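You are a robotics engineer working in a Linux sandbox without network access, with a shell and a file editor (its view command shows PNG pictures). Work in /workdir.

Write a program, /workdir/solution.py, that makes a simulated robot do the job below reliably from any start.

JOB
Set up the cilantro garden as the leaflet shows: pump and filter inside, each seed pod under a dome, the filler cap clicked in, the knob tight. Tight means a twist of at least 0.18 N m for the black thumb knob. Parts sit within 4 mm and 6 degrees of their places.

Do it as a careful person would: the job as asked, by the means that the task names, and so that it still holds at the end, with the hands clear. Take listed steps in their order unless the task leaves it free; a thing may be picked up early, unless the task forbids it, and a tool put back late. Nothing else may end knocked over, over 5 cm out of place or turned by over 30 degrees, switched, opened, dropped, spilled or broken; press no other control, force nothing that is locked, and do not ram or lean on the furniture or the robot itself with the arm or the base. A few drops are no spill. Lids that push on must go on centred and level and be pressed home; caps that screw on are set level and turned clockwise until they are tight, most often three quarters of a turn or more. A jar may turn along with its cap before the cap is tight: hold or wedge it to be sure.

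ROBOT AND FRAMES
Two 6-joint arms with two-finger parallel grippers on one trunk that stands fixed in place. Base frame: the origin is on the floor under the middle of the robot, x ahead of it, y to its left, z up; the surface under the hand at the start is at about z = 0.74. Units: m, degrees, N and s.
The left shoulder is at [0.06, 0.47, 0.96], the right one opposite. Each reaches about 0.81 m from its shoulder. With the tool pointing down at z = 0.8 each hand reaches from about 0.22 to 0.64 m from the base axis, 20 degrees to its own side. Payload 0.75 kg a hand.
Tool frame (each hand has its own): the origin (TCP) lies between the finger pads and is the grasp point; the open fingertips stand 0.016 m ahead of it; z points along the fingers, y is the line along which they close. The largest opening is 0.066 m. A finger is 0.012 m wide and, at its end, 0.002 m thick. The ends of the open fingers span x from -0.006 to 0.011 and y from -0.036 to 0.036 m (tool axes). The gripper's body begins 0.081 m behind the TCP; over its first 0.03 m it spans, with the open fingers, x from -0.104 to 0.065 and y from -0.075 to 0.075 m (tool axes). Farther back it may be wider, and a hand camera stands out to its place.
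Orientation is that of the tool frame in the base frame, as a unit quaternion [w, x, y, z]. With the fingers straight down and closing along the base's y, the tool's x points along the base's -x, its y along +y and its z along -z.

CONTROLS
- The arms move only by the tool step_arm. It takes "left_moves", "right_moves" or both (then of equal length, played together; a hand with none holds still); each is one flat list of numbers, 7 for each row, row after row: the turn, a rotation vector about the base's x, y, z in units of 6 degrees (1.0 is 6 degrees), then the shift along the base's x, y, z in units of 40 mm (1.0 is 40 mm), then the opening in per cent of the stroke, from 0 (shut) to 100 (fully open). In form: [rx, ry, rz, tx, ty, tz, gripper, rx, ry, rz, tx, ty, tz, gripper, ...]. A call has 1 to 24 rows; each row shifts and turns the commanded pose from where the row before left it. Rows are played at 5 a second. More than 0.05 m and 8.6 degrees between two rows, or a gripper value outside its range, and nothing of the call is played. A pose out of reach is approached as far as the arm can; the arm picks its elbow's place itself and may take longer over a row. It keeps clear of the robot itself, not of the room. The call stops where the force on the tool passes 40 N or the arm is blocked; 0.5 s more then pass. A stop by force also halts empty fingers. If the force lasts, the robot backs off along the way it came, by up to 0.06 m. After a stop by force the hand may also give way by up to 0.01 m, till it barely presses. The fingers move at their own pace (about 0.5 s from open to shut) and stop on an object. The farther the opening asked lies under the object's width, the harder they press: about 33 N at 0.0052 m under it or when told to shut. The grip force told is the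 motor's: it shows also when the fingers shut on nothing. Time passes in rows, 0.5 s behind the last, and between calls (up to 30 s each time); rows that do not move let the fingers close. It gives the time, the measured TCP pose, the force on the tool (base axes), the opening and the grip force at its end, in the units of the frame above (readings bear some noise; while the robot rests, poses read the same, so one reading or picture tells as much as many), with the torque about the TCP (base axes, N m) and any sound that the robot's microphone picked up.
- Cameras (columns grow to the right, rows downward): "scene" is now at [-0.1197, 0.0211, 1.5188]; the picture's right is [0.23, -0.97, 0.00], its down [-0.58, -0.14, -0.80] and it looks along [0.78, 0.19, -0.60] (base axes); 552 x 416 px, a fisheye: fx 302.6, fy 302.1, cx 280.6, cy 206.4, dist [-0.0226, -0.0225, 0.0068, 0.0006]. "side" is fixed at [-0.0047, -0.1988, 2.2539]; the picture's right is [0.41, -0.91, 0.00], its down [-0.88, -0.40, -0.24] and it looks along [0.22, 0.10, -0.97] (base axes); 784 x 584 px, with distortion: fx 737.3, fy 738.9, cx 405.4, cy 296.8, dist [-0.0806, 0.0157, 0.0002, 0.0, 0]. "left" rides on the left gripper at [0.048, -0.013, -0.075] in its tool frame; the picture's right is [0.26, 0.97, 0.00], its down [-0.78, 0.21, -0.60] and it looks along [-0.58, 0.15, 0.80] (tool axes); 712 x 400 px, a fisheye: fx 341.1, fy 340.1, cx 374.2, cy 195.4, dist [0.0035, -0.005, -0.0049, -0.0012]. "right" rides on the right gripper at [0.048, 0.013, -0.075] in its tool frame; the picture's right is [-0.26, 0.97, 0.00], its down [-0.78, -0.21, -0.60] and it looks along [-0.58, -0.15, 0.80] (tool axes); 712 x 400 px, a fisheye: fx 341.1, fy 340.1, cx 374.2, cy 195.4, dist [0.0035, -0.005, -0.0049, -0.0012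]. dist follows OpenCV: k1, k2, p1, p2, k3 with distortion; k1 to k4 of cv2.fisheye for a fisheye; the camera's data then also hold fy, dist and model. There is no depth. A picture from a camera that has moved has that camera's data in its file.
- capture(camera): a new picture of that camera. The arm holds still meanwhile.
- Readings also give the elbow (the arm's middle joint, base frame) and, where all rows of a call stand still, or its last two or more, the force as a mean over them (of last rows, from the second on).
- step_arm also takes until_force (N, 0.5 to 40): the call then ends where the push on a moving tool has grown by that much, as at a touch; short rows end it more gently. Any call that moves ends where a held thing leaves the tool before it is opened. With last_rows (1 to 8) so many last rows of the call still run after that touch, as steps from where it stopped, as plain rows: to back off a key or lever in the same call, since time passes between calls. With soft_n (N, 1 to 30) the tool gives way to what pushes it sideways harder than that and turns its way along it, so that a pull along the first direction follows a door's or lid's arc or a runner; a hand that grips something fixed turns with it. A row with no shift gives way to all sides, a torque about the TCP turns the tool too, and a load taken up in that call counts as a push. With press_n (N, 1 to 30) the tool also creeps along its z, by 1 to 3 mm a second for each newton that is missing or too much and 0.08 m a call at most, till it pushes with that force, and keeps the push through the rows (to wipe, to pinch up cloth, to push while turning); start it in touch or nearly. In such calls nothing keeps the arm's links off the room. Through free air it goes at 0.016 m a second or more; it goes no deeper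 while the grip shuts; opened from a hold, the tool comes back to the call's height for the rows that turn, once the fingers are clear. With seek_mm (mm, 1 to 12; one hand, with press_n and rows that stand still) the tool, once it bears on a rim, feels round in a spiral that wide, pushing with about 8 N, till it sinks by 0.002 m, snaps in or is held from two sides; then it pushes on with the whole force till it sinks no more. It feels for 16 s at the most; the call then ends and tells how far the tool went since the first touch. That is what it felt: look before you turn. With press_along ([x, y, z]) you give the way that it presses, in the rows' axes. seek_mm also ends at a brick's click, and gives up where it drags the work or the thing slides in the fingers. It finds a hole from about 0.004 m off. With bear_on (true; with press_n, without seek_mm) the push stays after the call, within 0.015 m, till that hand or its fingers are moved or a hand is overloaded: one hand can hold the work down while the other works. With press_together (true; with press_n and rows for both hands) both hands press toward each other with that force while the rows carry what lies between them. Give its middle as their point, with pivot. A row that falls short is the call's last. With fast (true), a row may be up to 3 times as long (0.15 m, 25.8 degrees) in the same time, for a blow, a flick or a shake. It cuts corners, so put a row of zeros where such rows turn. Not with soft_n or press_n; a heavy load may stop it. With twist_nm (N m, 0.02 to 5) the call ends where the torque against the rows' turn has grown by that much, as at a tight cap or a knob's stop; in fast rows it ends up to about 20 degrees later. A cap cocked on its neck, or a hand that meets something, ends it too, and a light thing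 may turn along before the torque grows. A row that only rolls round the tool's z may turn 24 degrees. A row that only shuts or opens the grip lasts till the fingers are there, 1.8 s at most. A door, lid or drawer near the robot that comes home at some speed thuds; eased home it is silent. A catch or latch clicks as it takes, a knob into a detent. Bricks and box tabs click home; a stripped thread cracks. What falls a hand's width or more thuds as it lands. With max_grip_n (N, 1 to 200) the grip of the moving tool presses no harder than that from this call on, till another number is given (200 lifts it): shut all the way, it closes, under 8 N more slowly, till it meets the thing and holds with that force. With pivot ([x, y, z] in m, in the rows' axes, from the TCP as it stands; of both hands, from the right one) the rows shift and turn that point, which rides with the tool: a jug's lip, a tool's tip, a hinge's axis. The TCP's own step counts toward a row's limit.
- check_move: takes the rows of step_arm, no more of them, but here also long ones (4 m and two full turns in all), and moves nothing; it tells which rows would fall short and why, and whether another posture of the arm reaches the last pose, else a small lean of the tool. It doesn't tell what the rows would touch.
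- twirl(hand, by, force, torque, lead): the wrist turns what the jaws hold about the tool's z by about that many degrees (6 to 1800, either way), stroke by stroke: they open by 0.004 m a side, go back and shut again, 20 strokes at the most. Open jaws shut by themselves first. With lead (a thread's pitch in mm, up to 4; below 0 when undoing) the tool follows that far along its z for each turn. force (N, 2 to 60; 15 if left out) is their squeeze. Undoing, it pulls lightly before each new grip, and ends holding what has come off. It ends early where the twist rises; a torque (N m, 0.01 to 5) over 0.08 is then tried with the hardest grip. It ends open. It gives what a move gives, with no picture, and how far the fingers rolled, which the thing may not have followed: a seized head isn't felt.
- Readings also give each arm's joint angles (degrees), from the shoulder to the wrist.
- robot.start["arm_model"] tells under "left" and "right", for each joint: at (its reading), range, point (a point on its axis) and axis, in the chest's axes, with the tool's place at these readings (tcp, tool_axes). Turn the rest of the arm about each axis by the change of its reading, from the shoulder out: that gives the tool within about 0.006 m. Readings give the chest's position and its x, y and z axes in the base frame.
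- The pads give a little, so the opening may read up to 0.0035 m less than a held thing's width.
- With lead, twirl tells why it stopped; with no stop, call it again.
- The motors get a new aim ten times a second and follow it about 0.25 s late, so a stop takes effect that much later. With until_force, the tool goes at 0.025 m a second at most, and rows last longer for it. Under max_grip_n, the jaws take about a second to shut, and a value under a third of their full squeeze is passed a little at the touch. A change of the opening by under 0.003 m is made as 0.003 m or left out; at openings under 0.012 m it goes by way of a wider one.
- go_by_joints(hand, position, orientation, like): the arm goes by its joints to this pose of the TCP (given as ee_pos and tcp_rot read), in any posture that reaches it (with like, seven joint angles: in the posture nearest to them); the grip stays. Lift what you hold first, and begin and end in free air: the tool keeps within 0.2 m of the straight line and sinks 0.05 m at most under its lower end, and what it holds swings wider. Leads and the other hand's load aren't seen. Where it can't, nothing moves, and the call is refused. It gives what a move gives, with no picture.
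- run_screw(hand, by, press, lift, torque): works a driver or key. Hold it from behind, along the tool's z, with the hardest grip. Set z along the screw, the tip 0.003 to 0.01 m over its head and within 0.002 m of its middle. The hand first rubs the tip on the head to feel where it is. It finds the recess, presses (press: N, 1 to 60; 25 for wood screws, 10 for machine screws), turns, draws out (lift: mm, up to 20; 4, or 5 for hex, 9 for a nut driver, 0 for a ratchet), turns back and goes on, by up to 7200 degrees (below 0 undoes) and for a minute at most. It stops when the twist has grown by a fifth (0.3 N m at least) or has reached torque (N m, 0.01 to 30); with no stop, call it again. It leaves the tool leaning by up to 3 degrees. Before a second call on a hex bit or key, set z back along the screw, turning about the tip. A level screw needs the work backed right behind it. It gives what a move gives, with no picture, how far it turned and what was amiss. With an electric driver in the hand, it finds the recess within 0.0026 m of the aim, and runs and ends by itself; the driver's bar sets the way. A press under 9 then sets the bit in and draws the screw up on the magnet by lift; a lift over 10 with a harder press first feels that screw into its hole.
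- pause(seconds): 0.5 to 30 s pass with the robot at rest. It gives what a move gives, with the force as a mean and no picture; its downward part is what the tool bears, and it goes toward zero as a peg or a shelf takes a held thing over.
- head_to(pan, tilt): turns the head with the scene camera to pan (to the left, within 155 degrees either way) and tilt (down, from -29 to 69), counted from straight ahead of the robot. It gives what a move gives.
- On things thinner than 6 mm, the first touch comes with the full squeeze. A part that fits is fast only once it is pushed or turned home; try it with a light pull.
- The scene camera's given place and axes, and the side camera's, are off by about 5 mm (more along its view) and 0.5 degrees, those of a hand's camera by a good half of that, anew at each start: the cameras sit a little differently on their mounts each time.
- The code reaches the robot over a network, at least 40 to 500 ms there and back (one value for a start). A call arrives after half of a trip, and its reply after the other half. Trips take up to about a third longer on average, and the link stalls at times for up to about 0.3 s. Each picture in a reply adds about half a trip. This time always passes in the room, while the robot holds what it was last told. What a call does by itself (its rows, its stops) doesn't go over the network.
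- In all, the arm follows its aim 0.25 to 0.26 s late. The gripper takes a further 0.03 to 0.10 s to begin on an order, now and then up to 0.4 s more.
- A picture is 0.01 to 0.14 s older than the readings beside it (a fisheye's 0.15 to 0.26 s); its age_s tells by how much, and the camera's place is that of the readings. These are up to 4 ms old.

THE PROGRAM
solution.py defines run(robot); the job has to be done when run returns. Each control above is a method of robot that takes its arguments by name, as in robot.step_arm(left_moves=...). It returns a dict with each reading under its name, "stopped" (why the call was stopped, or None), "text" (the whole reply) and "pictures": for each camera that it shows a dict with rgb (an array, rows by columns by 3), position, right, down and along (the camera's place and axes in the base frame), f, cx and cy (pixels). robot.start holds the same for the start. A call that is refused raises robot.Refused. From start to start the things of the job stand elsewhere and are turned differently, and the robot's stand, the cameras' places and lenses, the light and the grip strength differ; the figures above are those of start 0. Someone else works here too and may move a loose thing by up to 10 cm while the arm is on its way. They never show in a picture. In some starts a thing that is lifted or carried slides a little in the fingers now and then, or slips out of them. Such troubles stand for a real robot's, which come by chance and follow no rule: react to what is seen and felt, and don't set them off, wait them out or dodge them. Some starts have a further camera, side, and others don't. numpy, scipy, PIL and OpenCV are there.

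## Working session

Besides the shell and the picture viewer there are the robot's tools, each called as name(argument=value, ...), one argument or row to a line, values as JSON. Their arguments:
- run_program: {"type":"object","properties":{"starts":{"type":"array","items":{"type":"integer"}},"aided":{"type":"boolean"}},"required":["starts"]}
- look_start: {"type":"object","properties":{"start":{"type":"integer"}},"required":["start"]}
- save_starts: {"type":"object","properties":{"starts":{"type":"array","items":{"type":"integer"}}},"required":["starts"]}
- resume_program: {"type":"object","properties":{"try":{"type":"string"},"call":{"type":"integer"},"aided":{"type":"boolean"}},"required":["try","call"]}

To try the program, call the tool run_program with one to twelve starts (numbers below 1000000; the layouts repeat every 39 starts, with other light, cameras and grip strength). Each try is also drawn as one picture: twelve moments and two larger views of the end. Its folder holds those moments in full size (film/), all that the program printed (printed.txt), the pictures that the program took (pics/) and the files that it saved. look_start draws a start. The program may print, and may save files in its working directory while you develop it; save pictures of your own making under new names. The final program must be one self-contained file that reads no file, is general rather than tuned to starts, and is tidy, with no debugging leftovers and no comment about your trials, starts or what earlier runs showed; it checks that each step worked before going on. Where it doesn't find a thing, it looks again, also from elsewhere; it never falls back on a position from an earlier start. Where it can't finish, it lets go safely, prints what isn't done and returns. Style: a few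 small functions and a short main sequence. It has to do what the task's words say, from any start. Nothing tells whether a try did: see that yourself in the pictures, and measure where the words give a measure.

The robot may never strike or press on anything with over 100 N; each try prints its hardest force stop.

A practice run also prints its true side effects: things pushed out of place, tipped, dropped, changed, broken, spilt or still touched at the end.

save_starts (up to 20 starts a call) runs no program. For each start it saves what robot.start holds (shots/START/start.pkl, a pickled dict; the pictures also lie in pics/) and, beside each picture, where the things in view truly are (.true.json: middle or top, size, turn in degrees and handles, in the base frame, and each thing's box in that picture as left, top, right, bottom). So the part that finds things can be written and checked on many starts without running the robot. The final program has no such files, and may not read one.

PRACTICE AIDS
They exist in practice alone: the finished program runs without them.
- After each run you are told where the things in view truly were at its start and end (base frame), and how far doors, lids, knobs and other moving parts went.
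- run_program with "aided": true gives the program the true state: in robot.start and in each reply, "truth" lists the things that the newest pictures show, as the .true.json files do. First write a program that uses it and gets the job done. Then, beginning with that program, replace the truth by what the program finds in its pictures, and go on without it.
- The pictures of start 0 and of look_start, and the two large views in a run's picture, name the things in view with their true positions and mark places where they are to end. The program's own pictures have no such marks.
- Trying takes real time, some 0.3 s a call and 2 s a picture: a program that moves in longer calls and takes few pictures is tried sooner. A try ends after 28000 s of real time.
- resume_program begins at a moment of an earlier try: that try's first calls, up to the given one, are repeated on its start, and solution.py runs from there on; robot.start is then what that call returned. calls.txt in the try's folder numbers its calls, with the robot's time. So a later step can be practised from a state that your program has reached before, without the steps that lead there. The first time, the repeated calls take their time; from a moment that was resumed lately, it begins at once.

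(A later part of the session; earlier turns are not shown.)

```bash
cd /workdir/dev; cat src/6* src/7*
```

```text
# ---------------------------------------------------------------- planning

LEANS = np.arange(-130, 131, 10)
SLACK, RELEASE, HOVER = 0.012, 0.006, 0.05
NO_WAY = 1e3


class Trouble(Exception):
    """A step did not work. It may name the thing that has to be looked at again."""

    def __init__(self, message, thing=None):
        super().__init__(message)
        self.thing = thing


def backed(T, way=HOVER):
    return T @ pose((0, 0, -way))


def strain(arm, poses):
    """What it costs an arm to hold its tool at these poses: little, unless a joint is near its end."""
    q = arm.joints(poses)
    margin = np.minimum(q - LOWEST, HIGHEST - q).min(-1)
    return np.where(margin > 3, np.maximum(0, 1 - margin / 25) ** 2 * 3, NO_WAY)


def effort(world, arm, poses, gap, *but):
    """What it costs to grip or let go at each of these tool poses."""
    cost = strain(arm, poses) + strain(arm, raised(poses, 0.04)) / 3 + ((180 - lean(poses)) / 30) ** 2
    fine = (cost < NO_WAY / 3) & (lean(poses) > 112)
    points = hand_points(gap)
    clear = world.clearance(carried(poses[fine], np.vstack([points, points[::3] - [0, 0, 0.03]])), *but)
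    cost[fine] += np.where(clear > 0.001, np.maximum(0, 1 - clear / 0.007) ** 2 * 3, NO_WAY)
    return np.where(fine, cost, NO_WAY)


def best_grasp(world, thing, goal, arms=None, at_home=False):
    """The cheapest way to carry a thing to a pose: its cost, the arm, the tool in the thing's frame and the width."""
    kind, best = thing.kind, (NO_WAY, None, None, None)
    for arm, (grip, width) in itertools.product(arms or world.arms, kind.grips):
        tools = kind.turns[:, None] @ grip @ spin(1, 180 - LEANS) @ inv(PAD)
        if strain(arm, thing.pose @ tools).min() < NO_WAY:
            pick = effort(world, arm, thing.pose @ tools, min(OPEN, width + SLACK))
            place = effort(world, arm, goal @ tools, width + RELEASE, thing).min(0)
            if kind is KNOB and at_home:
                place[LEANS != 0] = NO_WAY
            cost = pick + place + 40 * norm((grip[:3, 3] - kind.shape.middle) * [1, 1, kind is POST])
            k = np.unravel_index(cost.argmin(), cost.shape)
            if cost[k] < best[0]:
                best = cost[k], arm, tools[k], width
    return best


def free_spots(world, thing, near, taken=()):
    """Poses on the table where a thing could wait, the best first."""
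    free = world.wood.copy()
    for points in [apply(t.pose, t.shape.points) for t in world.things if t is not thing] + list(taken):
        cv2.fillConvexPoly(free, cv2.convexHull(cells(points)[:, ::-1].copy()), 0)
    free[FIELD[..., 0] < 0.22] = 0
    room, shape = cv2.distanceTransform(free, cv2.DIST_L2, 5) * CELL, thing.shape
    reach = np.min([norm((FIELD - shoulder(side))[..., :2], axis=2) for side in SIGN], 0)
    worth = 5 * np.minimum(room, shape.radius + 0.045) - norm((FIELD - near)[..., :2], axis=2) - 3 * np.maximum(0, reach - 0.52)
    worth[room < min(shape.radius, 0.04) + 0.012] = -9
    rest = pose(-apply(thing.kind.rest, shape.middle) * [1, 1, 0]) @ thing.kind.rest
    while worth.max() > -9:
        i, j = np.unravel_index(worth.argmax(), worth.shape)
        cv2.circle(worth, (int(j), int(i)), 10, -9, -1)
        for yaw in [0] if len(thing.kind.turns) == ROUND else range(0, 360, 45):
            T = pose(FIELD[i, j] + [0, 0, TABLE], (0, 0, yaw)) @ rest
            if room[tuple(cells(apply(T, shape.points)).T)].min() > 0.012:
                yield T


# ---------------------------------------------------------------- moving and looking

def check_grip(arm):
    if arm.load and arm.gap < arm.width - 0.008:
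        thing, arm.load = arm.load, None
        thing.pose = arm.hand() @ arm.held
        raise Trouble(f"the {thing.kind.name} slipped out of the fingers", thing)


def travel(world, arm, T):
    """Takes the tool and its load to a pose, over everything between."""
    for other in world.arms:
        if other is not arm and not other.parked:
            park(world, other)
    start, points = arm.hand(), hand_points(max(arm.gap, arm.opening / 100 * OPEN))[::2]
    if arm.load:
        points = np.vstack([points, apply(arm.held, arm.load.shape.points[::3])])
    near = np.abs(arm.joints(T) - arm.q).max() < 8
    for level in min(start[2, 3], T[2, 3]) + np.arange(0, 0.3, 0.02):
        a, b = (raised(U, max(0, level - U[2, 3])) for U in (start, T))
        way = arm.curved(a, b)
        passed = [arm.hand(p + (q - p) * t) for p, q in zip([arm.joints(a)] + way, way) for t in (0.33, 0.67, 1)]
        if world.clearance(carried(np.array(passed), points)).min() > (0.008 if near else 0.022):
            break
    arm.parked = False
    up, down_ = (arm.straight(U, V, 0.035) if abs((U - V)[2, 3]) > 0.002 else [] for U, V in ((start, a), (b, T)))
    stopped = arm.play(up + way + down_)
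    check_grip(arm)
    if stopped:
        raise Trouble(f"the {arm.side} arm was stopped on its way: {stopped}")


def park(world, arm):
    arm.parked, arm.opening = True, arm.opening if arm.load else 100
    travel(world, arm, down((0.25, 0.42 * SIGN[arm.side], 1.1)))
    arm.parked = True


def look(world, arm):
    """Takes a picture with the hand, and learns from all known things in it."""
    view = world.picture(arm)
    world.sight(view)
    world.adjust()
    view.pose = view.shot.camera()
    return view


def locate(world, view, thing, loose=False):
    """Where this view shows a thing that should stand at its known place, or None."""
    doubt = [0.004, 0.004, 0.003, 3, 3, 4] if loose else [0.003, 0.003, 0.001, 0.4, 0.4, 2]
    fits = [view.fit(thing.shape, thing.pose, doubt, span, world.hidden(thing), pose(thing.middle()))
            for span in (None, [0.008, 0.008, 0, 0, 0, 0.2 / thing.shape.radius * (len(thing.kind.turns) < ROUND)])]
    T, share, _ = fits[int(fits[1][1] > fits[0][1] + 0.03)]
    DBG("locate", view, thing, T, share)
    return T if share > 0.35 else None


def check_hold(arm, view):
    """Measures how the load lies in the fingers."""
    view.free, free = view.bare, view.free
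    hand, shape = arm.hand(), arm.load.shape
    doubt = [0.003, 0.0007, 0.002, 1.5, 4, 1.5]
    fits = [view.fit(shape, hand @ arm.held, doubt, span, None, hand @ PAD) for span in (None, [0.007, 0, 0.007, 0, 10, 0])]
    T, share, _ = fits[int(fits[1][1] > fits[0][1] + 0.05)]
    DBG("hold", view, arm.load, T, share, hand @ arm.held)
    view.free = free
    if share > 0.3:
        arm.held = inv(hand) @ T


# ---------------------------------------------------------------- handling

def pick(world, thing, arm, tool, width):
    arm.opening = 100
    travel(world, arm, backed(thing.pose @ tool))
    seen = locate(world, look(world, arm), thing)
    if seen is None:
        raise Trouble(f"the {thing.kind.name} is not where it was", thing)
    arm.opening = min(100, 100 * (width + SLACK) / OPEN)
    arm.line(backed(seen @ tool, 0.03))
    arm.settle(backed(seen @ tool, 0.03), 0.002, 1)
    arm.line(backed(seen @ tool, 0.002), pace=0.012)
    arm.settle(seen @ tool, 0.0013)
    arm.spread(0, max_grip_n=thing.kind.squeeze)
    DBG("grip", arm, thing, seen @ tool)
    if not width - 0.005 < arm.gap < width + 0.003:
        arm.spread(width + SLACK)
        arm.line(backed(arm.hand()))
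        raise Trouble(f"the fingers missed the {thing.kind.name}", thing)
    held = inv(arm.hand()) @ seen
    held[1, 3] = inv(tool)[1, 3]
    arm.load, arm.held, arm.width = world.take(thing), held, width
    arm.line(raised(arm.hand(), 0.03), pace=0.015)
    check_grip(arm)


def best_turn(world, arm, goal, heights):
    """Of the poses at which the load looks the same as at goal, the one that the arm reaches best."""
    goals = goal @ arm.load.kind.turns
    tools = goals @ inv(arm.held)
    cost = effort(world, arm, raised(tools, heights[0]), arm.width + RELEASE) + strain(arm, raised(tools, heights[1]))
    return arm.load.kind.turns[np.argmin(cost + np.abs(arm.joints(tools) - arm.q)[:, 5] / 300)]


def let_go(world, arm):
    thing = arm.load
    thing.pose = arm.hand() @ arm.held
    arm.spread(arm.width + RELEASE)
    arm.load = None
    world.things.append(thing)
    start = arm.hand(arm.meant)
    arm.line(backed(start, 0.02), backed(start, HOVER), pace=0.015)
    arm.spread(OPEN)
    return thing


def set_down(world, arm, goal):
    goal = goal @ best_turn(world, arm, goal, (0, 0.03))
    travel(world, arm, raised(goal, 0.02) @ inv(arm.held))
    check_hold(arm, look(world, arm))
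    arm.line(raised(goal, 0.008) @ inv(arm.held))
    arm.settle(raised(goal, 0.008) @ inv(arm.held), 0.002)
    arm.line(raised(goal, -0.001) @ inv(arm.held), pace=0.004)
    arm.settle(raised(goal, -0.001) @ inv(arm.held), 0.002, 1)
    thing = let_go(world, arm)
    thing.pose = flatten(thing.pose, goal)
    look(world, arm)


def put_aside(world, thing, near, taken=(), then=None):
    """Moves a thing to a free spot; with then, to one from which it can be carried on to that pose."""
    start, plans = thing.pose, []
    for spot in itertools.islice(free_spots(world, thing, near, taken), 60):
        plan = best_grasp(world, thing, spot)
        if then is not None and plan[0] < NO_WAY:
            thing.pose = spot
            plan = (plan[0] + best_grasp(world, thing, then, at_home=True)[0],) + plan[1:]
            thing.pose = start
        plans += [(plan, spot)] * int(plan[0] < NO_WAY)
        if len(plans) > 5:
            break
    if not plans:
        raise Trouble(f"there is no way to move the {thing.kind.name}")
    plan, spot = min(plans, key=lambda p: p[0][0])
    pick(world, thing, *plan[1:])
    set_down(world, plan[1], spot)


def lower(world, arm, goal):
    """Takes the load down into its seat at goal, and tells whether it got there."""
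    kind = arm.load.kind

    def tool(T):
        return goal @ T @ inv(arm.held)

    def above(T):
        return (inv(tool(T) @ arm.held) @ arm.hand() @ arm.held)[2, 3]
    start, end = pose((0, 0, kind.depth + 0.004)), pose((0, 0, kind.drop))
    if not kind.entries or kind.entries[0][0][0][2, 3] < kind.depth:
        arm.line(tool(start))
        arm.settle(tool(start), 0.0013)
    for steps in kind.entries:
        tilted = tool(kind.turns @ steps[1][0] @ inv(kind.turns))
        turn = kind.turns[effort(world, arm, tilted, arm.width).argmin()]
        (first, _), *way = [(tool(turn @ T @ inv(turn)), (goal @ turn)[:3, :3] @ force) for T, force in steps]
        if arm.push is None:
            arm.line(first, pace=0.012)
            arm.settle(first, 0.001)
            DBG("over", arm, goal, first)
        else:
            way.insert(0, (first, np.zeros(3)))
        arm.work(*way)
        DBG("in", arm, goal, way[-1][0])
        if above(steps[-1][0]) > 0.0035:
            return False
    while above(end) > 0.025:
        step = raised(end, above(end) - 0.02)
        if arm.work((tool(step), (0, 0, 0)), pace=0.007) or above(step) > 0.01:
            return False
    arm.work((tool(end), (0, 0, 0)), *[(tool(end), (0, 0, -kind.push))] * (2 * bool(kind.push)), pace=0.007)
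    DBG("in", arm, goal, tool(end))
    return above(end) < (0.016 if kind is KNOB else 0.002 if kind.push else 0.004)


def insert(world, arm, base, home):
    """Brings the load over its home on the base, and into it."""
    kind = arm.load.kind
    home = home @ best_turn(world, arm, base.pose @ home, (kind.drop, kind.depth + 0.012))
    travel(world, arm, raised(base.pose @ home, kind.depth + 0.014) @ inv(arm.held))
    for _ in range(4):
        view = look(world, arm)
        check_hold(arm, view)
        seen = locate(world, view, base, loose=base.home is not None and base.kind is not DECK)
        if seen is None:
            raise Trouble(f"the {base.kind.name} is not where it was", base)
        if lower(world, arm, seen @ home):
            if kind.push:
                arm.work((arm.hand(), (0, 0, -1)))
            return home
        arm.line(raised(seen @ home, kind.depth + 0.014) @ inv(arm.held), pace=0.012)
        check_grip(arm)
    raise Trouble(f"the {kind.name} did not go in", base)


def tighten(world, arm):
    for _ in range(4):
        arm.push = None
        reply = arm.note(world.robot.twirl(hand=arm.side, by=1080, force=15, torque=0.3, lead=0.8))
        DBG("twirl", reply["text"][-600:], arm.hand())
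        if reply["stopped"]:
            return


def install(world, kind, home):
    base = world.of(kind.on)[0]
    goal = base.pose @ raised(home, kind.drop)
    plans = [(best_grasp(world, thing, goal, at_home=True), thing) for thing in world.of(kind) if thing.home is None]
    if not plans:
        raise Trouble(f"a {kind.name} is missing")
    plan, thing = min(plans, key=lambda p: p[0][0])
    if plan[0] >= NO_WAY:
        put_aside(world, thing, goal[:3, 3], then=goal)
        plan = best_grasp(world, thing, goal, at_home=True)
        if plan[0] >= NO_WAY:
            raise Trouble(f"the {kind.name} can't be brought to its place", thing)
    arm = plan[1]
    DBG("plan", thing, plan)
    pick(world, thing, *plan[1:])
    seat = insert(world, arm, base, home)
    if kind is KNOB:
        tighten(world, arm)
    let_go(world, arm)
    thing.pose, thing.home, thing.seat = base.pose @ seat, home, seat
    view = look(world, arm)
    locate(world, view, thing, loose=True)
    locate(world, view, base)


# ---------------------------------------------------------------- bringing the tank within reach

BENCH = 0.325 + 0.02j
SHELF = pose((0.115, 0.0, 0.833))
PINCHES = [(complex(x, y), 0) for x in (-0.1, -0.055, 0.055, 0.1) for y in (-0.0571, 0.0571)] + [
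    (-0.0571j, 0), (-0.1463, 90), (0.1463, 90)]


def track_garden(world):
    """Finds the tank with all that is on it again, from the head. Gives that view."""
    for arm in world.arms:
        if not arm.parked:
            park(world, arm)
    view, garden = world.picture(), world.garden()
    top = garden[0] if len(garden) < 4 else world.of(DECK)[0]
    hidden, fits = hidden_by([world.plate]), []
    for x, y, yaw in grid((0, -0.07, 0.07), (0, -0.07, 0.07), (0, -14, 14, -28, 28)):
        T = pose(top.pose[:3, 3] + [x, y, 0], (0, 0, yaw)) @ pose(-top.pose[:3, 3]) @ top.pose
        fits.append(view.fit(top.shape, T, [0.04, 0.04, 0.001, 0.1, 0.1, 8], [0.04, 0.04, 0, 0, 0, 8], hidden))
    T, share, _ = max(fits, key=lambda fit: fit[1])
    DBG("locate", view, top, T, share)
    if share < 0.3:
        raise Trouble("the tank is lost")
    world.move_garden(flatten(T, top.pose) @ inv(top.pose))
    return view


def slide(place, turn, pinch, shift):
    """The tank's place and turn (complex numbers) after a point of it is pulled along a straight line."""
    lever = pinch * turn
    before = np.angle(lever * np.conj(shift))
    after = 2 * np.arctan(np.tan(before / 2) * np.exp(-np.abs(shift * lever) / (np.abs(lever) ** 2 + 0.09 ** 2)))
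    swing = np.exp(1j * (after - before))
    return place + lever + shift - lever * swing, turn * swing


def tank_pose(place, turn):
    return pose((place.real, place.imag, TABLE), (0, 0, np.angle(turn, deg=True)))


def off_bench(place, turn):
    return np.abs(place - BENCH) + 0.12 * np.abs(turn.real)


def reachable(*points):
    spans = [np.abs(np.array(np.broadcast_arrays(*points)) - complex(*shoulder(side)[:2])) for side in SIGN]
    return np.any([span.max(0) < 0.585 for span in spans], 0) & (points[-1].real > 0.25)


def pulls(world, tank):
    """Plans of two pulls that bring the tank to the bench, the best first.

    Gives for each the first pinch, the tank's poses in the first pull and in both, and the things in the way."""
    start = complex(*tank.pose[:2, 3]), complex(*tank.pose[:2, 0])
    spots, span = np.array([p for p, _ in PINCHES]), np.arange(-0.3, 0.301, 0.015)
    k, shift = (x.ravel() for x in np.meshgrid(np.arange(len(spots)), (span[:, None] + 1j * span).ravel()))
    held = start[0] + spots[k] * start[1]
    k, shift = (x[reachable(held, held + shift) & (np.abs(shift) > 0.01)] for x in (k, shift))
    place, turn = (x[:, None] for x in slide(*start, spots[k], shift))
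    held, goal = place + spots * turn, BENCH + spots * 1j * np.sign(turn.imag)
    second = np.where(reachable(held, goal) & (off_bench(place, turn) > 0.012), goal - held, 0)
    cost = (8 * np.maximum(0.01, off_bench(*slide(place, turn, spots, second))) + off_bench(place, turn) / 2
            + np.abs(shift)[:, None] + np.abs(second) + 0.1 * (second != 0))
    i, j = np.unravel_index(np.argsort(cost, None)[:4000], cost.shape)
    shares = np.linspace(0, 1, 9)
    places, turns = np.concatenate([slide(*start, spots[k[i], None], shift[i, None] * shares),
                                    slide(place[i], turn[i], spots[j, None], second[i, j, None] * shares)], 2)
    others = [thing for thing in world.things if thing not in world.garden() and thing.pose[2, 3] < 0.8]
    gaps = []
    for thing in others:
        rim = apply(thing.pose, thing.shape.points[::len(thing.shape.points) // 16]) @ [1, 1j, 0]
        local = (rim - places[..., None]) / turns[..., None]
        gaps.append(np.maximum(np.abs(local.real) - 0.152, np.abs(local.imag) - 0.06).min(2))
    gaps = np.array(gaps)
    blocked = gaps[..., 1:].min(2) < np.clip(gaps[..., 0] - 0.002, 0.012, 0.025)
    corners = places[..., None] + turns[..., None] * (grid((-0.152, 0, 0.152), (-0.06, 0.06)) @ [1, 1j])
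    room = world.room[tuple(np.moveaxis(cells(np.stack([corners.real, corners.imag, 0 * corners.real], -1)), -1, 0))].min(2)
    fine = (room.min(1) > min(0.02, room[0, 0] - 0.004)) & (corners.real.min((1, 2)) > 0.215)
    cost = cost[i, j] + np.array([0.1 + 2 * thing.shape.radius for thing in others]) @ blocked + 5 * ~fine
    for n in np.argsort(cost)[:300]:
        poses = [tank_pose(*state) for state in zip(places[n], turns[n])]
        yield PINCHES[k[i[n]]], poses[:9], poses, [thing for thing, hit in zip(others, blocked[:, n]) if hit]


def best_pinch(world, tank, pinch, poses, blockers):
    """The arm and the tool's pose in the tank's frame for a pull, or None."""
    grips = pose((pinch[0].real, pinch[0].imag, 0.043)) @ spin(2, pinch[1] + np.array([0, 180]))
    tools = (grips[:, None] @ spin(1, 180 + np.array([-20, -10, 0, 10, 20])) @ inv(PAD)).reshape(-1, 4, 4)
    path = np.array(poses)[::2, None] @ tools
    costs = np.array([effort(world, arm, path, 0.024, tank, *blockers).sum(0)
                      + NO_WAY * (np.abs(np.diff(arm.joints(path), axis=0)).max((0, 2)) > 90) for arm in world.arms])
    side, k = np.unravel_index(costs.argmin(), costs.shape)
    return (world.arms[side], tools[k]) if costs.min() < NO_WAY else None


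def pull(world, tank, arm, tool, poses):
    arm.opening = 100
    travel(world, arm, backed(tank.pose @ tool, 0.07))
    seen = locate(world, look(world, arm), tank)
    if seen is None:
        return
    arm.opening = 100 * 0.026 / OPEN
    arm.line(backed(seen @ tool, 0.045))
    arm.settle(backed(seen @ tool, 0.045), 0.003, 1)
    arm.line(seen @ tool, pace=0.012)
    arm.settle(seen @ tool, 0.002, 2)
    arm.spread(0, max_grip_n=200)
    arm.line(*(T @ tool for T in poses[1:]), pace=0.012)
    lag = (poses[-1] @ tool - arm.hand())[:3, 3] * [1, 1, 0]
    DBG("pull", arm, poses[-1] @ tool)
    arm.shift(lag, 3)
    arm.shift(-0.8 * lag, 2)
    world.move_garden(poses[-1] @ inv(tank.pose))
    arm.spread(0.026)
    arm.line(backed(arm.hand(), 0.06), pace=0.015)


def bring_tank(world):
    """Pulls the tank to where both hands reach all of it. The deck waits on the robot's base meanwhile."""
    for _ in range(24):
        tank, deck = world.of(TANK)[0], world.of(DECK)[0]
        if off_bench(complex(*tank.pose[:2, 3]), complex(*tank.pose[:2, 0])) < 0.025:
            return
        if deck.pose[2, 3] < 0.8:
            spot = SHELF @ spin(2, 90 * np.sign(deck.pose[1, 0]))
            plan = best_grasp(world, deck, raised(spot, 0.008))
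            DBG("plan", deck, plan)
            pick(world, deck, *plan[1:])
            set_down(world, plan[1], spot)
        for pinch, poses, swept, blockers in pulls(world, tank):
            how = best_pinch(world, tank, pinch, poses, blockers)
            if how and all(best_grasp(world, thing, thing.pose)[0] < NO_WAY for thing in blockers):
                break
        else:
            raise Trouble("there is no way to pull the tank near")
        DBG("pulls", pinch, swept, blockers, how)
        if blockers:
            side = -1 if blockers[0].kind in (BASKET, POD, DOME) else 1
            taken = [apply(T, TANK.shape.points * [1.12, 1.3, 1]) for T in swept]
            put_aside(world, blockers[0], (0.4, 0.35 * side, 0), taken)
        else:
            pull(world, tank, *how, poses)
            track_garden(world)
    raise Trouble("the tank does not come near")
```

```bash
cd /workdir/dev; cat harness.py build.py lib.py sh.py fake.py ed.py a.py replay.py
```

```text
# ---- development harness
import base64, contextlib, io, pickle, traceback, time, zlib
np.set_printoptions(precision=4, suppress=True, linewidth=170)
CHECKPOINT = None
STOP_AT = None
ALLK = {k.name: k for ks in KINDS + [(PLATE,)] for k in ks}
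KEYS = set()
class Done(BaseException): pass
class Spy:
    def __init__(s, robot): s.r, s.start, s.n, s.Refused, s.clock, s.truth = robot, robot.start, 0, robot.Refused, 0, None
    def __getattr__(s, name):
        def call(**k):
            t0 = time.time()
            try: out = getattr(s.r, name)(**k)
            except s.Refused as e:
                print('  REFUSED', name, e); raise
            finally: s.n += 1
            s.clock = out.get('clock', s.clock); s.last = out
            if out.get('truth'): s.truth = out['truth']
            brief = {a: (len(b) // 7 if a.endswith('_moves') else b) for a, b in k.items()}
            CALLS.write('%d %.1f real %.1f %s %s\n    %s\n' % (s.n, s.clock, time.time() - t0, name, brief, ' | '.join(l for l in out['text'].split('\n') if not l.startswith(('chest', 'head', 'left_elbow', 'right_elbow')))[:1500]))
            if out.get('stopped') or out.get('sound') or out.get('sounds'): print('   call', s.n, name, brief, 'stopped', out.get('stopped'), 'sound', out.get('sound') or out.get('sounds'))
            new = [k for k in out if k not in KEYS]; KEYS.update(new)
            if new and s.n > 3: print('   new keys', {k: str(out[k])[:150] for k in new})
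            return out
        return call
def named():
    d = {'robot': SPY}
    for n, k in ALLK.items():
        d['k' + n], d['s' + n] = k, k.shape
        for i, h in enumerate(k.homes): d['h%d' % i + n] = h
    for n, c in globals().items():
        if isinstance(c, type) and c.__module__ == __name__: d['c' + n] = c
    return d
def dumps(world):
    ids = {id(v): n for n, v in named().items()}; f = io.BytesIO(); p = pickle.Pickler(f); p.persistent_id = lambda o: ids.get(id(o))
    keep = [a.reply for a in world.arms]
    for a in world.arms: a.reply = {k: v for k, v in a.reply.items() if k != 'pictures'}
    p.dump(world)
    for a, r in zip(world.arms, keep): a.reply = r
    return zlib.compress(f.getvalue())
def loads(b):
    u = pickle.Unpickler(io.BytesIO(zlib.decompress(b))); u.persistent_load = named().get; return u.load()
def mm(T): return '(%.1f %.1f %.1f | %.1f %.1f %.1f)' % (*(untwist(T) * ([1e3] * 3 + [1] * 3)),)
def diff(A, B): return '[%.1f %.1f %.1f | %.1f %.1f %.1f]' % (*(A - B)[:3, 3] * 1e3, *untwist(A @ inv(B))[3:])
def at(T): return '<%.0f %.0f %.0f y%.0f l%.0f>' % (*T[:3, 3] * 1e3, heading(T), lean(T))
SHOTS = []
def keep(view, tag, items):
    lens = {k: v for k, v in view.lens.items() if k != 'rgb'}
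    if not hasattr(view, 'file'):
        view.file = 'v%04d.jpg' % SPY.n; cv2.imwrite(view.file, view.rgb[..., ::-1], [1, 97, cv2.IMWRITE_JPEG_SAMPLING_FACTOR, cv2.IMWRITE_JPEG_SAMPLING_FACTOR_444])
    rig = view.shot.rig
    SHOTS.append(dict(n=SPY.n, file=view.file, lens=lens, pose=view.pose.copy(), tag=tag, items=[(t.kind.name, T.copy()) for t, T in items],
        free=np.packbits(view.free), things=[(t.kind.name, t.pose.copy()) for t in WORLD.things], truth=SPY.truth,
        arm=dict(side=rig.side, q=rig.q, gap=rig.gap, mount=rig.mount, errors=rig.errors, held=rig.held, load=rig.load and rig.load.kind.name) if hasattr(rig, 'side') else None))
def DBG(what, *a):
    global WORLD
    t0 = time.process_time()
    def say(*x): print('%4d %5.0f %-7s' % (SPY.n, SPY.clock, what), *x)
    if what == 'world': WORLD = a[0]
    elif what == 'step':
        say('=====', a[1], 'cpu %.0f' % time.process_time()); open('ck%04d.bin' % SPY.n, 'wb').write(dumps(a[0]))
        if a[1] == 'surveyed':
            print('    ', ' '.join(t.kind.name + at(t.pose) for t in a[0].things))
            for arm in a[0].arms: print('    ', (arm.errors * ([1] * 6 + [1e3] * 3 + [1] * 3 + [1e3] * 3)).round(1))
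        if a[1] == STOP_AT: raise Done()
    elif what == 'found':
        if SPY.n > 50: say(a[0].kind.name, at(a[0].pose), '%.2f' % a[1])
    elif what == 'map': say(len(a[0].things), 'things')
    elif what == 'view': keep(a[0], 'view', [])
    elif what == 'locate': say(a[1].kind.name, 'share %.2f' % a[3], diff(a[2], a[1].pose)); keep(a[0], 'loc %s %.2f' % (a[1].kind.name, a[3]), [(a[1], a[2])])
    elif what == 'hold': say(a[1].kind.name, 'share %.2f' % a[3], diff(a[2], a[4])); keep(a[0], 'hold %s %.2f' % (a[1].kind.name, a[3]), [(a[1], a[2])])
    elif what == 'grip': say(a[1].kind.name, a[0].side, 'gap %.1f' % (a[0].gap * 1e3), 'grip', a[0].reply[a[0].side + '_grip_force'], diff(a[0].hand(), a[2]))
    elif what in ('over', 'in'): say(a[0].load.kind.name, 'to home', mm(inv(a[1]) @ a[0].hand() @ a[0].held), 'to aim', mm(inv(a[2] @ a[0].held) @ a[0].hand() @ a[0].held), 'gap %.1f' % (a[0].gap * 1e3), 'F', a[0].force, a[0].reply['stopped'] or '')
    elif what == 'plan': say(a[0].kind.name, at(a[0].pose), 'cost %.1f' % a[1][0], a[1][1] and (a[1][1].side, at(a[0].pose @ a[1][2]), a[1][3]))
    elif what == 'pull': say(diff(a[0].hand(), a[1]), 'gap %.1f' % (a[0].gap * 1e3), 'F', a[0].force, a[0].reply['stopped'] or '')
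    elif what == 'pulls': say(a[0], at(a[1][0]), at(a[1][8]), at(a[1][-1]), [t.kind.name for t in a[2]], a[3][0].side)
    else: say(*(at(x) if isinstance(x, np.ndarray) and x.shape == (4, 4) else x for x in a))
def run(robot):
    global SPY, CALLS, WORLD
    f = open('log.txt', 'w', buffering=1); CALLS = open('spy.txt', 'w', buffering=1); t0 = time.time(); SPY = Spy(robot)
    with contextlib.redirect_stdout(f):
        try:
            if CHECKPOINT:
                SPY.n, WORLD = CHECKPOINT[0], loads(base64.b64decode(CHECKPOINT[1])); finish(WORLD)
            else: main(SPY)
            DBG('view', WORLD.picture())
        except Done: pass
        except Exception: print(traceback.format_exc())
        print('END call %d clock %.0f real time %.0f cpu %.0f' % (SPY.n, SPY.clock, time.time() - t0, time.process_time()))
    f.close(); CALLS.close(); pickle.dump(SHOTS, open('shots.pkl', 'wb'))
"""build.py [ck=runs/NNN/ckXXXX.bin] [stop=name] [extra=file] | final"""
import glob,sys,base64,re
o=dict(a.split('=') if '=' in a else (a,1) for a in sys.argv[1:])
src=''.join(open(f).read() for f in sorted(glob.glob('/workdir/dev/src/[1-8]_*.py')))
if 'final' in o:
    src=''.join(l for l in src.splitlines(True) if not l.strip().startswith('DBG(')).replace('def main(robot)','def run(robot)').rstrip()+'\n'
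else:
    h=open('/workdir/dev/harness.py').read()
    if 'ck' in o:
        f=glob.glob(o['ck'])[0];h=h.replace('CHECKPOINT = None','CHECKPOINT = (%d, %r)'%(int(re.findall(r'ck(\d+)',f)[-1]),base64.b64encode(open(f,'rb').read()).decode()))
    if 'stop' in o: h=h.replace('STOP_AT = None','STOP_AT = %r'%o['stop'])
    src+=h+(open(o['extra']).read() if 'extra' in o else '')
compile(src,'s','exec');open('/workdir/solution.py','w').write(src);print(len(src.splitlines()),'lines',len(src))
import glob,pickle,sys,time
def DBG(*a): pass
exec(''.join(open(f).read() for f in sorted(glob.glob('/workdir/dev/src/[1-8]_*.py'))))
from plot import grid as sheet, panel
np.set_printoptions(precision=4, suppress=True, linewidth=170)
def bright(im,g=.75,top=230): return np.clip(255*(im/top)**g,0,255).astype(np.uint8)
def draw(view,items,scale=2,crop=None,hidden=None):
    im=cv2.resize(bright(view.rgb),None,fx=scale,fy=scale,interpolation=cv2.INTER_CUBIC);pts=[]
    for k,(shape,T) in enumerate(items):
        P,D=view.edges(shape,T,hidden);uv=(view.project(P)+.5)*scale-.5;pts.append(uv)
        for u in uv: cv2.circle(im,tuple(np.round(u*16).astype(int)),12,[(255,0,255),(0,255,255),(255,255,0),(0,255,0)][k%4],-1,cv2.LINE_AA,4)
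    if crop:
        c=np.vstack(pts);c=(c.min(0)+c.max(0))/2 if len(c) else np.array([356,200])*scale
        im=cv2.getRectSubPix(im,crop,tuple(float(v) for v in np.round(c)))
    return im
def label(im,t): cv2.putText(im,str(t),(4,14),0,.45,(255,255,255),3);cv2.putText(im,str(t),(4,14),0,.45,(200,0,0),1);return im
def show(ims,n): sheet(ims,n,'/workdir/tmp/m.png')
NAMES={'garden tank':'tank','green deck':'deck','water pump':'pump','blue filter':'filter','net basket':'basket','cilantro seed pod':'pod','clear dome':'dome'}
def truths(l): return [(NAMES[t['name']],pose([*t['centre'][:2],t['foot_top_z'][0]],[0,0,t['yaw']])) for t in l['truth']]
class Fake:
    def __init__(s,start): s.start=start
BY={k.name:k for ks in KINDS for k in ks}
def surveyed(st):
    Vs,Ts,wood=pickle.load(open(f'/workdir/tmp/sv_{st}.pkl','rb'));V=[]
    for lens,T,free in Vs: v=View(lens);v.pose=T;v.free=free;V.append(v)
    return V,[Thing(BY[n],T) for n,T in Ts],wood
class FakeRobot:
    start=pickle.load(open('/workdir/shots/0/start.pkl','rb'))
def offline(st):
    V,T,maps=surveyed(st);w=World(FakeRobot);w.things=T;w.wood,w.room,w.table=maps;w.bare=w.wood>0;return w,V

def spied(run):
    import ast
    L=open(glob.glob(f'/workdir/runs/{run}*/spy.txt')[0]).read().split('\n');out={}
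    for a,b in zip(L[::2],L[1::2]):
        d={'head':a,'text':b}
        for part in b.strip().split(' | '):
            k,_,v=part.partition(': ')
            try: d[k]=ast.literal_eval(v)
            except Exception: pass
        out[int(a.split()[0])]=d
    return out
def q_of(r,side):
    w,*ax=r[side+'_tcp_rot'];return backward(side,pose(r[side+'_ee_pos'],unit(np.array(ax))*2*np.degrees(np.arctan2(norm(ax),w))))
def jac(side,q):
    T=forward(side,q);out=[]
    for d in np.eye(6)*1e-3:
        U=forward(side,q+d);out.append(np.r_[(U-T)[:3,3],np.radians(untwist(U@inv(T))[3:])]/np.radians(1e-3))
    return np.array(out).T
"""sh.py run n1 n2 ... [s=scale] [c=WxH] [k=cols] : overlays"""
from lib import *
def shots(run):
    d=glob.glob(f'/workdir/runs/{run}*')[0];S=pickle.load(open(d+'/shots.pkl','rb'))
    for s in S: s['dir']=d
    return S
def view_of(s):
    v=View(dict(s['lens'],rgb=cv2.imread(s['dir']+'/'+s['file'])[...,::-1].copy()));v.pose=s['pose'];v.free=np.unpackbits(s['free'])[:v.free.size].reshape(v.free.shape);return v
if __name__=='__main__':
    o=dict(a.split('=') for a in sys.argv[1:] if '=' in a);a=[x for x in sys.argv[1:] if '=' not in x];ims=[];cache={}
    run=a[0]
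    for n in a[1:]:
        if ':' in n: run,n=n.split(':')
        if run not in cache: cache[run]=shots(run)
        S=[s for s in cache[run] if s['n']==int(n)];v=view_of(S[-1]);sc=float(o.get('s',1.5))
        if len(S)>1: v.free=np.max([view_of(s).free for s in S],0)
        items=[(BY[k].shape,T) for s in S for k,T in s['items']]
        if 'all' in o: items+=[(BY[k].shape,T) for k,T in S[-1]['things']]
        im=draw(v,[] if 'raw' in o else items,sc)
        if 'c' in o:
            c=tuple(map(int,o['c'].split('x')));ctr=v.project(apply(items[0][1],items[0][0].middle))*sc if items else np.array([356,200])*sc
            im=cv2.getRectSubPix(im,c,tuple(float(round(x)) for x in ctr))
        ims.append(label(im,run+' '+n+' '+' '.join(s['tag'] for s in S[1:])))
    show(ims,int(o.get('k',2)))
import lib
from lib import *
from scipy.spatial.transform import Rotation as Rot
class Sim:
    class Refused(Exception): pass
    def __init__(s):
        s.start=FakeRobot.start;s.T={d:forward(d,q_of(s.start,d)) for d in SIGN};s.gap={d:.066 for d in SIGN};s.t=0;s.n=0;s.width=.03
    def reply(s):
        r={'stopped':None,'text':''};s.t+=.8;s.n+=1
        for d in SIGN:
            x,y,z,w=Rot.from_matrix(s.T[d][:3,:3]).as_quat();r.update({d+'_ee_pos':s.T[d][:3,3].copy(),d+'_tcp_rot':[w,x,y,z],d+'_finger_gap':s.gap[d],d+'_force':[0,0,0],d+'_torque':[0,0,0]})
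        return r
    def step_arm(s,**k):
        for d in SIGN:
            for r in np.reshape(k.get(d+'_moves',[]),(-1,7)):
                assert norm(r[:3])*6<=8.6 and norm(r[3:6])*.04<=.05,r
                p=s.T[d][:3,3]+r[3:6]*.04;s.T[d]=pose(turn=r[:3]*6)@s.T[d];s.T[d][:3,3]=p;s.t+=.2;s.gap[d]=r[6]*.00066 or s.width
        return s.reply()
    def pause(s,seconds): s.t+=seconds-.5;return s.reply()
    def twirl(s,**k): return dict(s.reply(),stopped='tight')
lib.FRICTION=FRICTION*1e-3;lib.STIFFNESS=STIFFNESS*1e3
lib.look=lambda w,a:w.robot.pause(.5);lib.locate=lambda w,v,t,loose=0:t.pose;lib.check_hold=lambda a,v:0
def tg(w):
    for a in w.arms:
        if not a.parked: park(w,a)
lib.track_garden=tg
_pick=lib.pick
def pick(w,t,a,tool,width): w.robot.width=width;_pick(w,t,a,tool,width)
lib.pick=pick
def rec(w,t): raise SystemExit
lib.recover=rec
def D(k,*a):
    if k=='plan': print('%s%s%.1f@%d'%(a[0].kind.name,a[1][1].side[0],a[1][0],w.robot.t),end=' ')
lib.DBG=D
for st in map(int,sys.argv[1:]):
    w,V=offline(st);w.robot=Sim()
    for a in w.arms: a.robot=w.robot;a.parked=False
    t0=time.time();finish(w);print('\n',st,'calls',w.robot.n,'sim %.0f'%w.robot.t,'cpu %.0f'%(time.time()-t0))
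import glob
def P(n): return glob.glob(f'/workdir/dev/src/{n}_*.py')[0] if isinstance(n,int) else n
def sub(p,a,b,n=1):
    p=P(p);s=open(p).read();assert a in s,(p,a);open(p,'w').write(s.replace(a,b,n))
def between(p,a,b,new):
    p=P(p);s=open(p).read();i=s.index(a);j=s.index(b,i) if b else len(s);open(p,'w').write(s[:i]+new+s[j:])
from sh import *
w,V=offline(47);arm=w.arms[0];lens=V[1].lens
tank=w.of(TANK)[0];tank.pose=tank_pose(BENCH,-1j);w.things=[tank]
def doubt(view,base,frame):
    P,D=view.edges(base.shape,base.pose,w.hidden(base))
    if len(P)<12: return 9,9,9,len(P)
    px,N=view.normals(P,D);J=np.einsum('ni,nij->nj',N,view.rates(P,frame))
    pr=np.array([0.004,0.004,0.001,1,1,2])**-2.
    C=np.sqrt(np.diag(inv(J.T@J/4+np.diag(pr))));return C[0]*1e3,C[1]*1e3,C[5],len(P)
def test(kind,base,g,leanv=0):
    grip,width=kind.grips[g];tool=grip@spin(1,180-leanv)@inv(PAD);goal=base.pose@kind.homes[0]
    v=View(lens);v.pose=arm.mount
    for c in both_fingers(FINGER,width)+both_fingers(KNUCKLE,width): v.cover(c)
    v.free=v.free*(1-cv2.dilate(v.silhouette(kind.shape,inv(tool)),np.ones((9,9))))
    T=raised(goal,kind.depth+.014)@tool;print(kind.name,g,heading(grip).round(),grip[:3,3],leanv)
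    for up in (0,.03):
        out=[]
        for x in (-.06,-.03,0,.03,.06,.09,.12,.15):
            v.pose=raised(pose(unit(T[:3,0]*[1,1,0])*x)@T,up)@arm.mount;out.append('%.2f %.2f %.2f %3d'%doubt(v,base,pose(goal[:3,3])))
        print('   ',' | '.join(out))
for g in (0,1): test(DECK,tank,g)
w.things.append(Thing(DECK,tank.pose@DECK.homes[0]))
post=Thing(POST,tank.pose@POST.homes[0]);test(POST,tank,0,-50)if 0 else 0
w.things.append(post)
for g in range(4): test(LAMP,post,g)
lamp=Thing(LAMP,post.pose@LAMP.homes[0]);w.things.append(lamp);test(KNOB,lamp,0)
from lib import *
RUNS={4:'010',2:'012',5:'012',6:'012',7:'012',47:'012',48:'012'}
class R:
    def pause(s,seconds): return s.start
    def capture(s,camera): return {'pictures':{camera:s.next}}
def load(st,skip=()):
    L=pickle.load(open(f'../runs/{RUNS[st]}_start{st}/log.pkl','rb'));r=R()
    r.start=dict(pickle.load(open(f'../shots/0/start.pkl','rb')));r.start['pictures']={l['side']:l['pic'] for l in L if l['tag']=='start'}
    w=World(r);w.spare=[];V=[];n=0
    for l in L:
        if l['tag']=='scene' and not V: r.next=l['pic'];V.append(w.picture());w.truth=truths(l)
        if l['tag']=='survey':
            n+=1
            if (n-1)%7 in skip: continue
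            a=w.arms[l['side']=='right'];a.note=lambda r:0;a.q=l['q'];r.next=l['pic'];V.append(w.picture(a))
    return w,V
def report(w):
    E=[]
    for n,T in w.truth:
        c=[t for t in w.things if t.kind.name==n]
        if not c: print('   missing',n);continue
        t=min(c,key=lambda t:norm((t.pose-T)[:2,3]));E.append([*(t.pose-T)[:2,3]*1e3,(heading(t.pose@inv(T))+180/len(t.kind.turns))%(360/len(t.kind.turns))-180/len(t.kind.turns) if len(t.kind.turns)<9 else 0])
    E=np.array(E);print('   mean',E[:,:2].mean(0).round(1),'maxdev',np.abs(E[:,:2]-E[:,:2].mean(0)).max(0).round(1),'yaw',E[E[:,2]!=0,2].round(1))
SC=[]
import lib
lib.DBG=lambda k,*a:SC.append("%s %.2f"%(a[0].kind.name[:3],a[1])) if k=="found" else 0
if __name__=='__main__':
  for st in list(RUNS)[int(sys.argv[1])::2]:
    w,V=load(st);t=time.time();w.survey(V)
    print(st,'%.1fs'%(time.time()-t),len(w.things)," ".join(SC[-len(w.things):]));report(w)
    for a in w.arms: print('   ',(a.errors*([1]*6+[1e3]*3+[1]*3+[1e3]*3)).round(1))
    for v in V: v.pose=v.shot.camera()
    pickle.dump(([(v.lens,v.pose,v.free) for v in V],[(t.kind.name,t.pose) for t in w.things],(w.wood,w.room,w.table)),open(f'../tmp/sv_{st}.pkl','wb'))
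```

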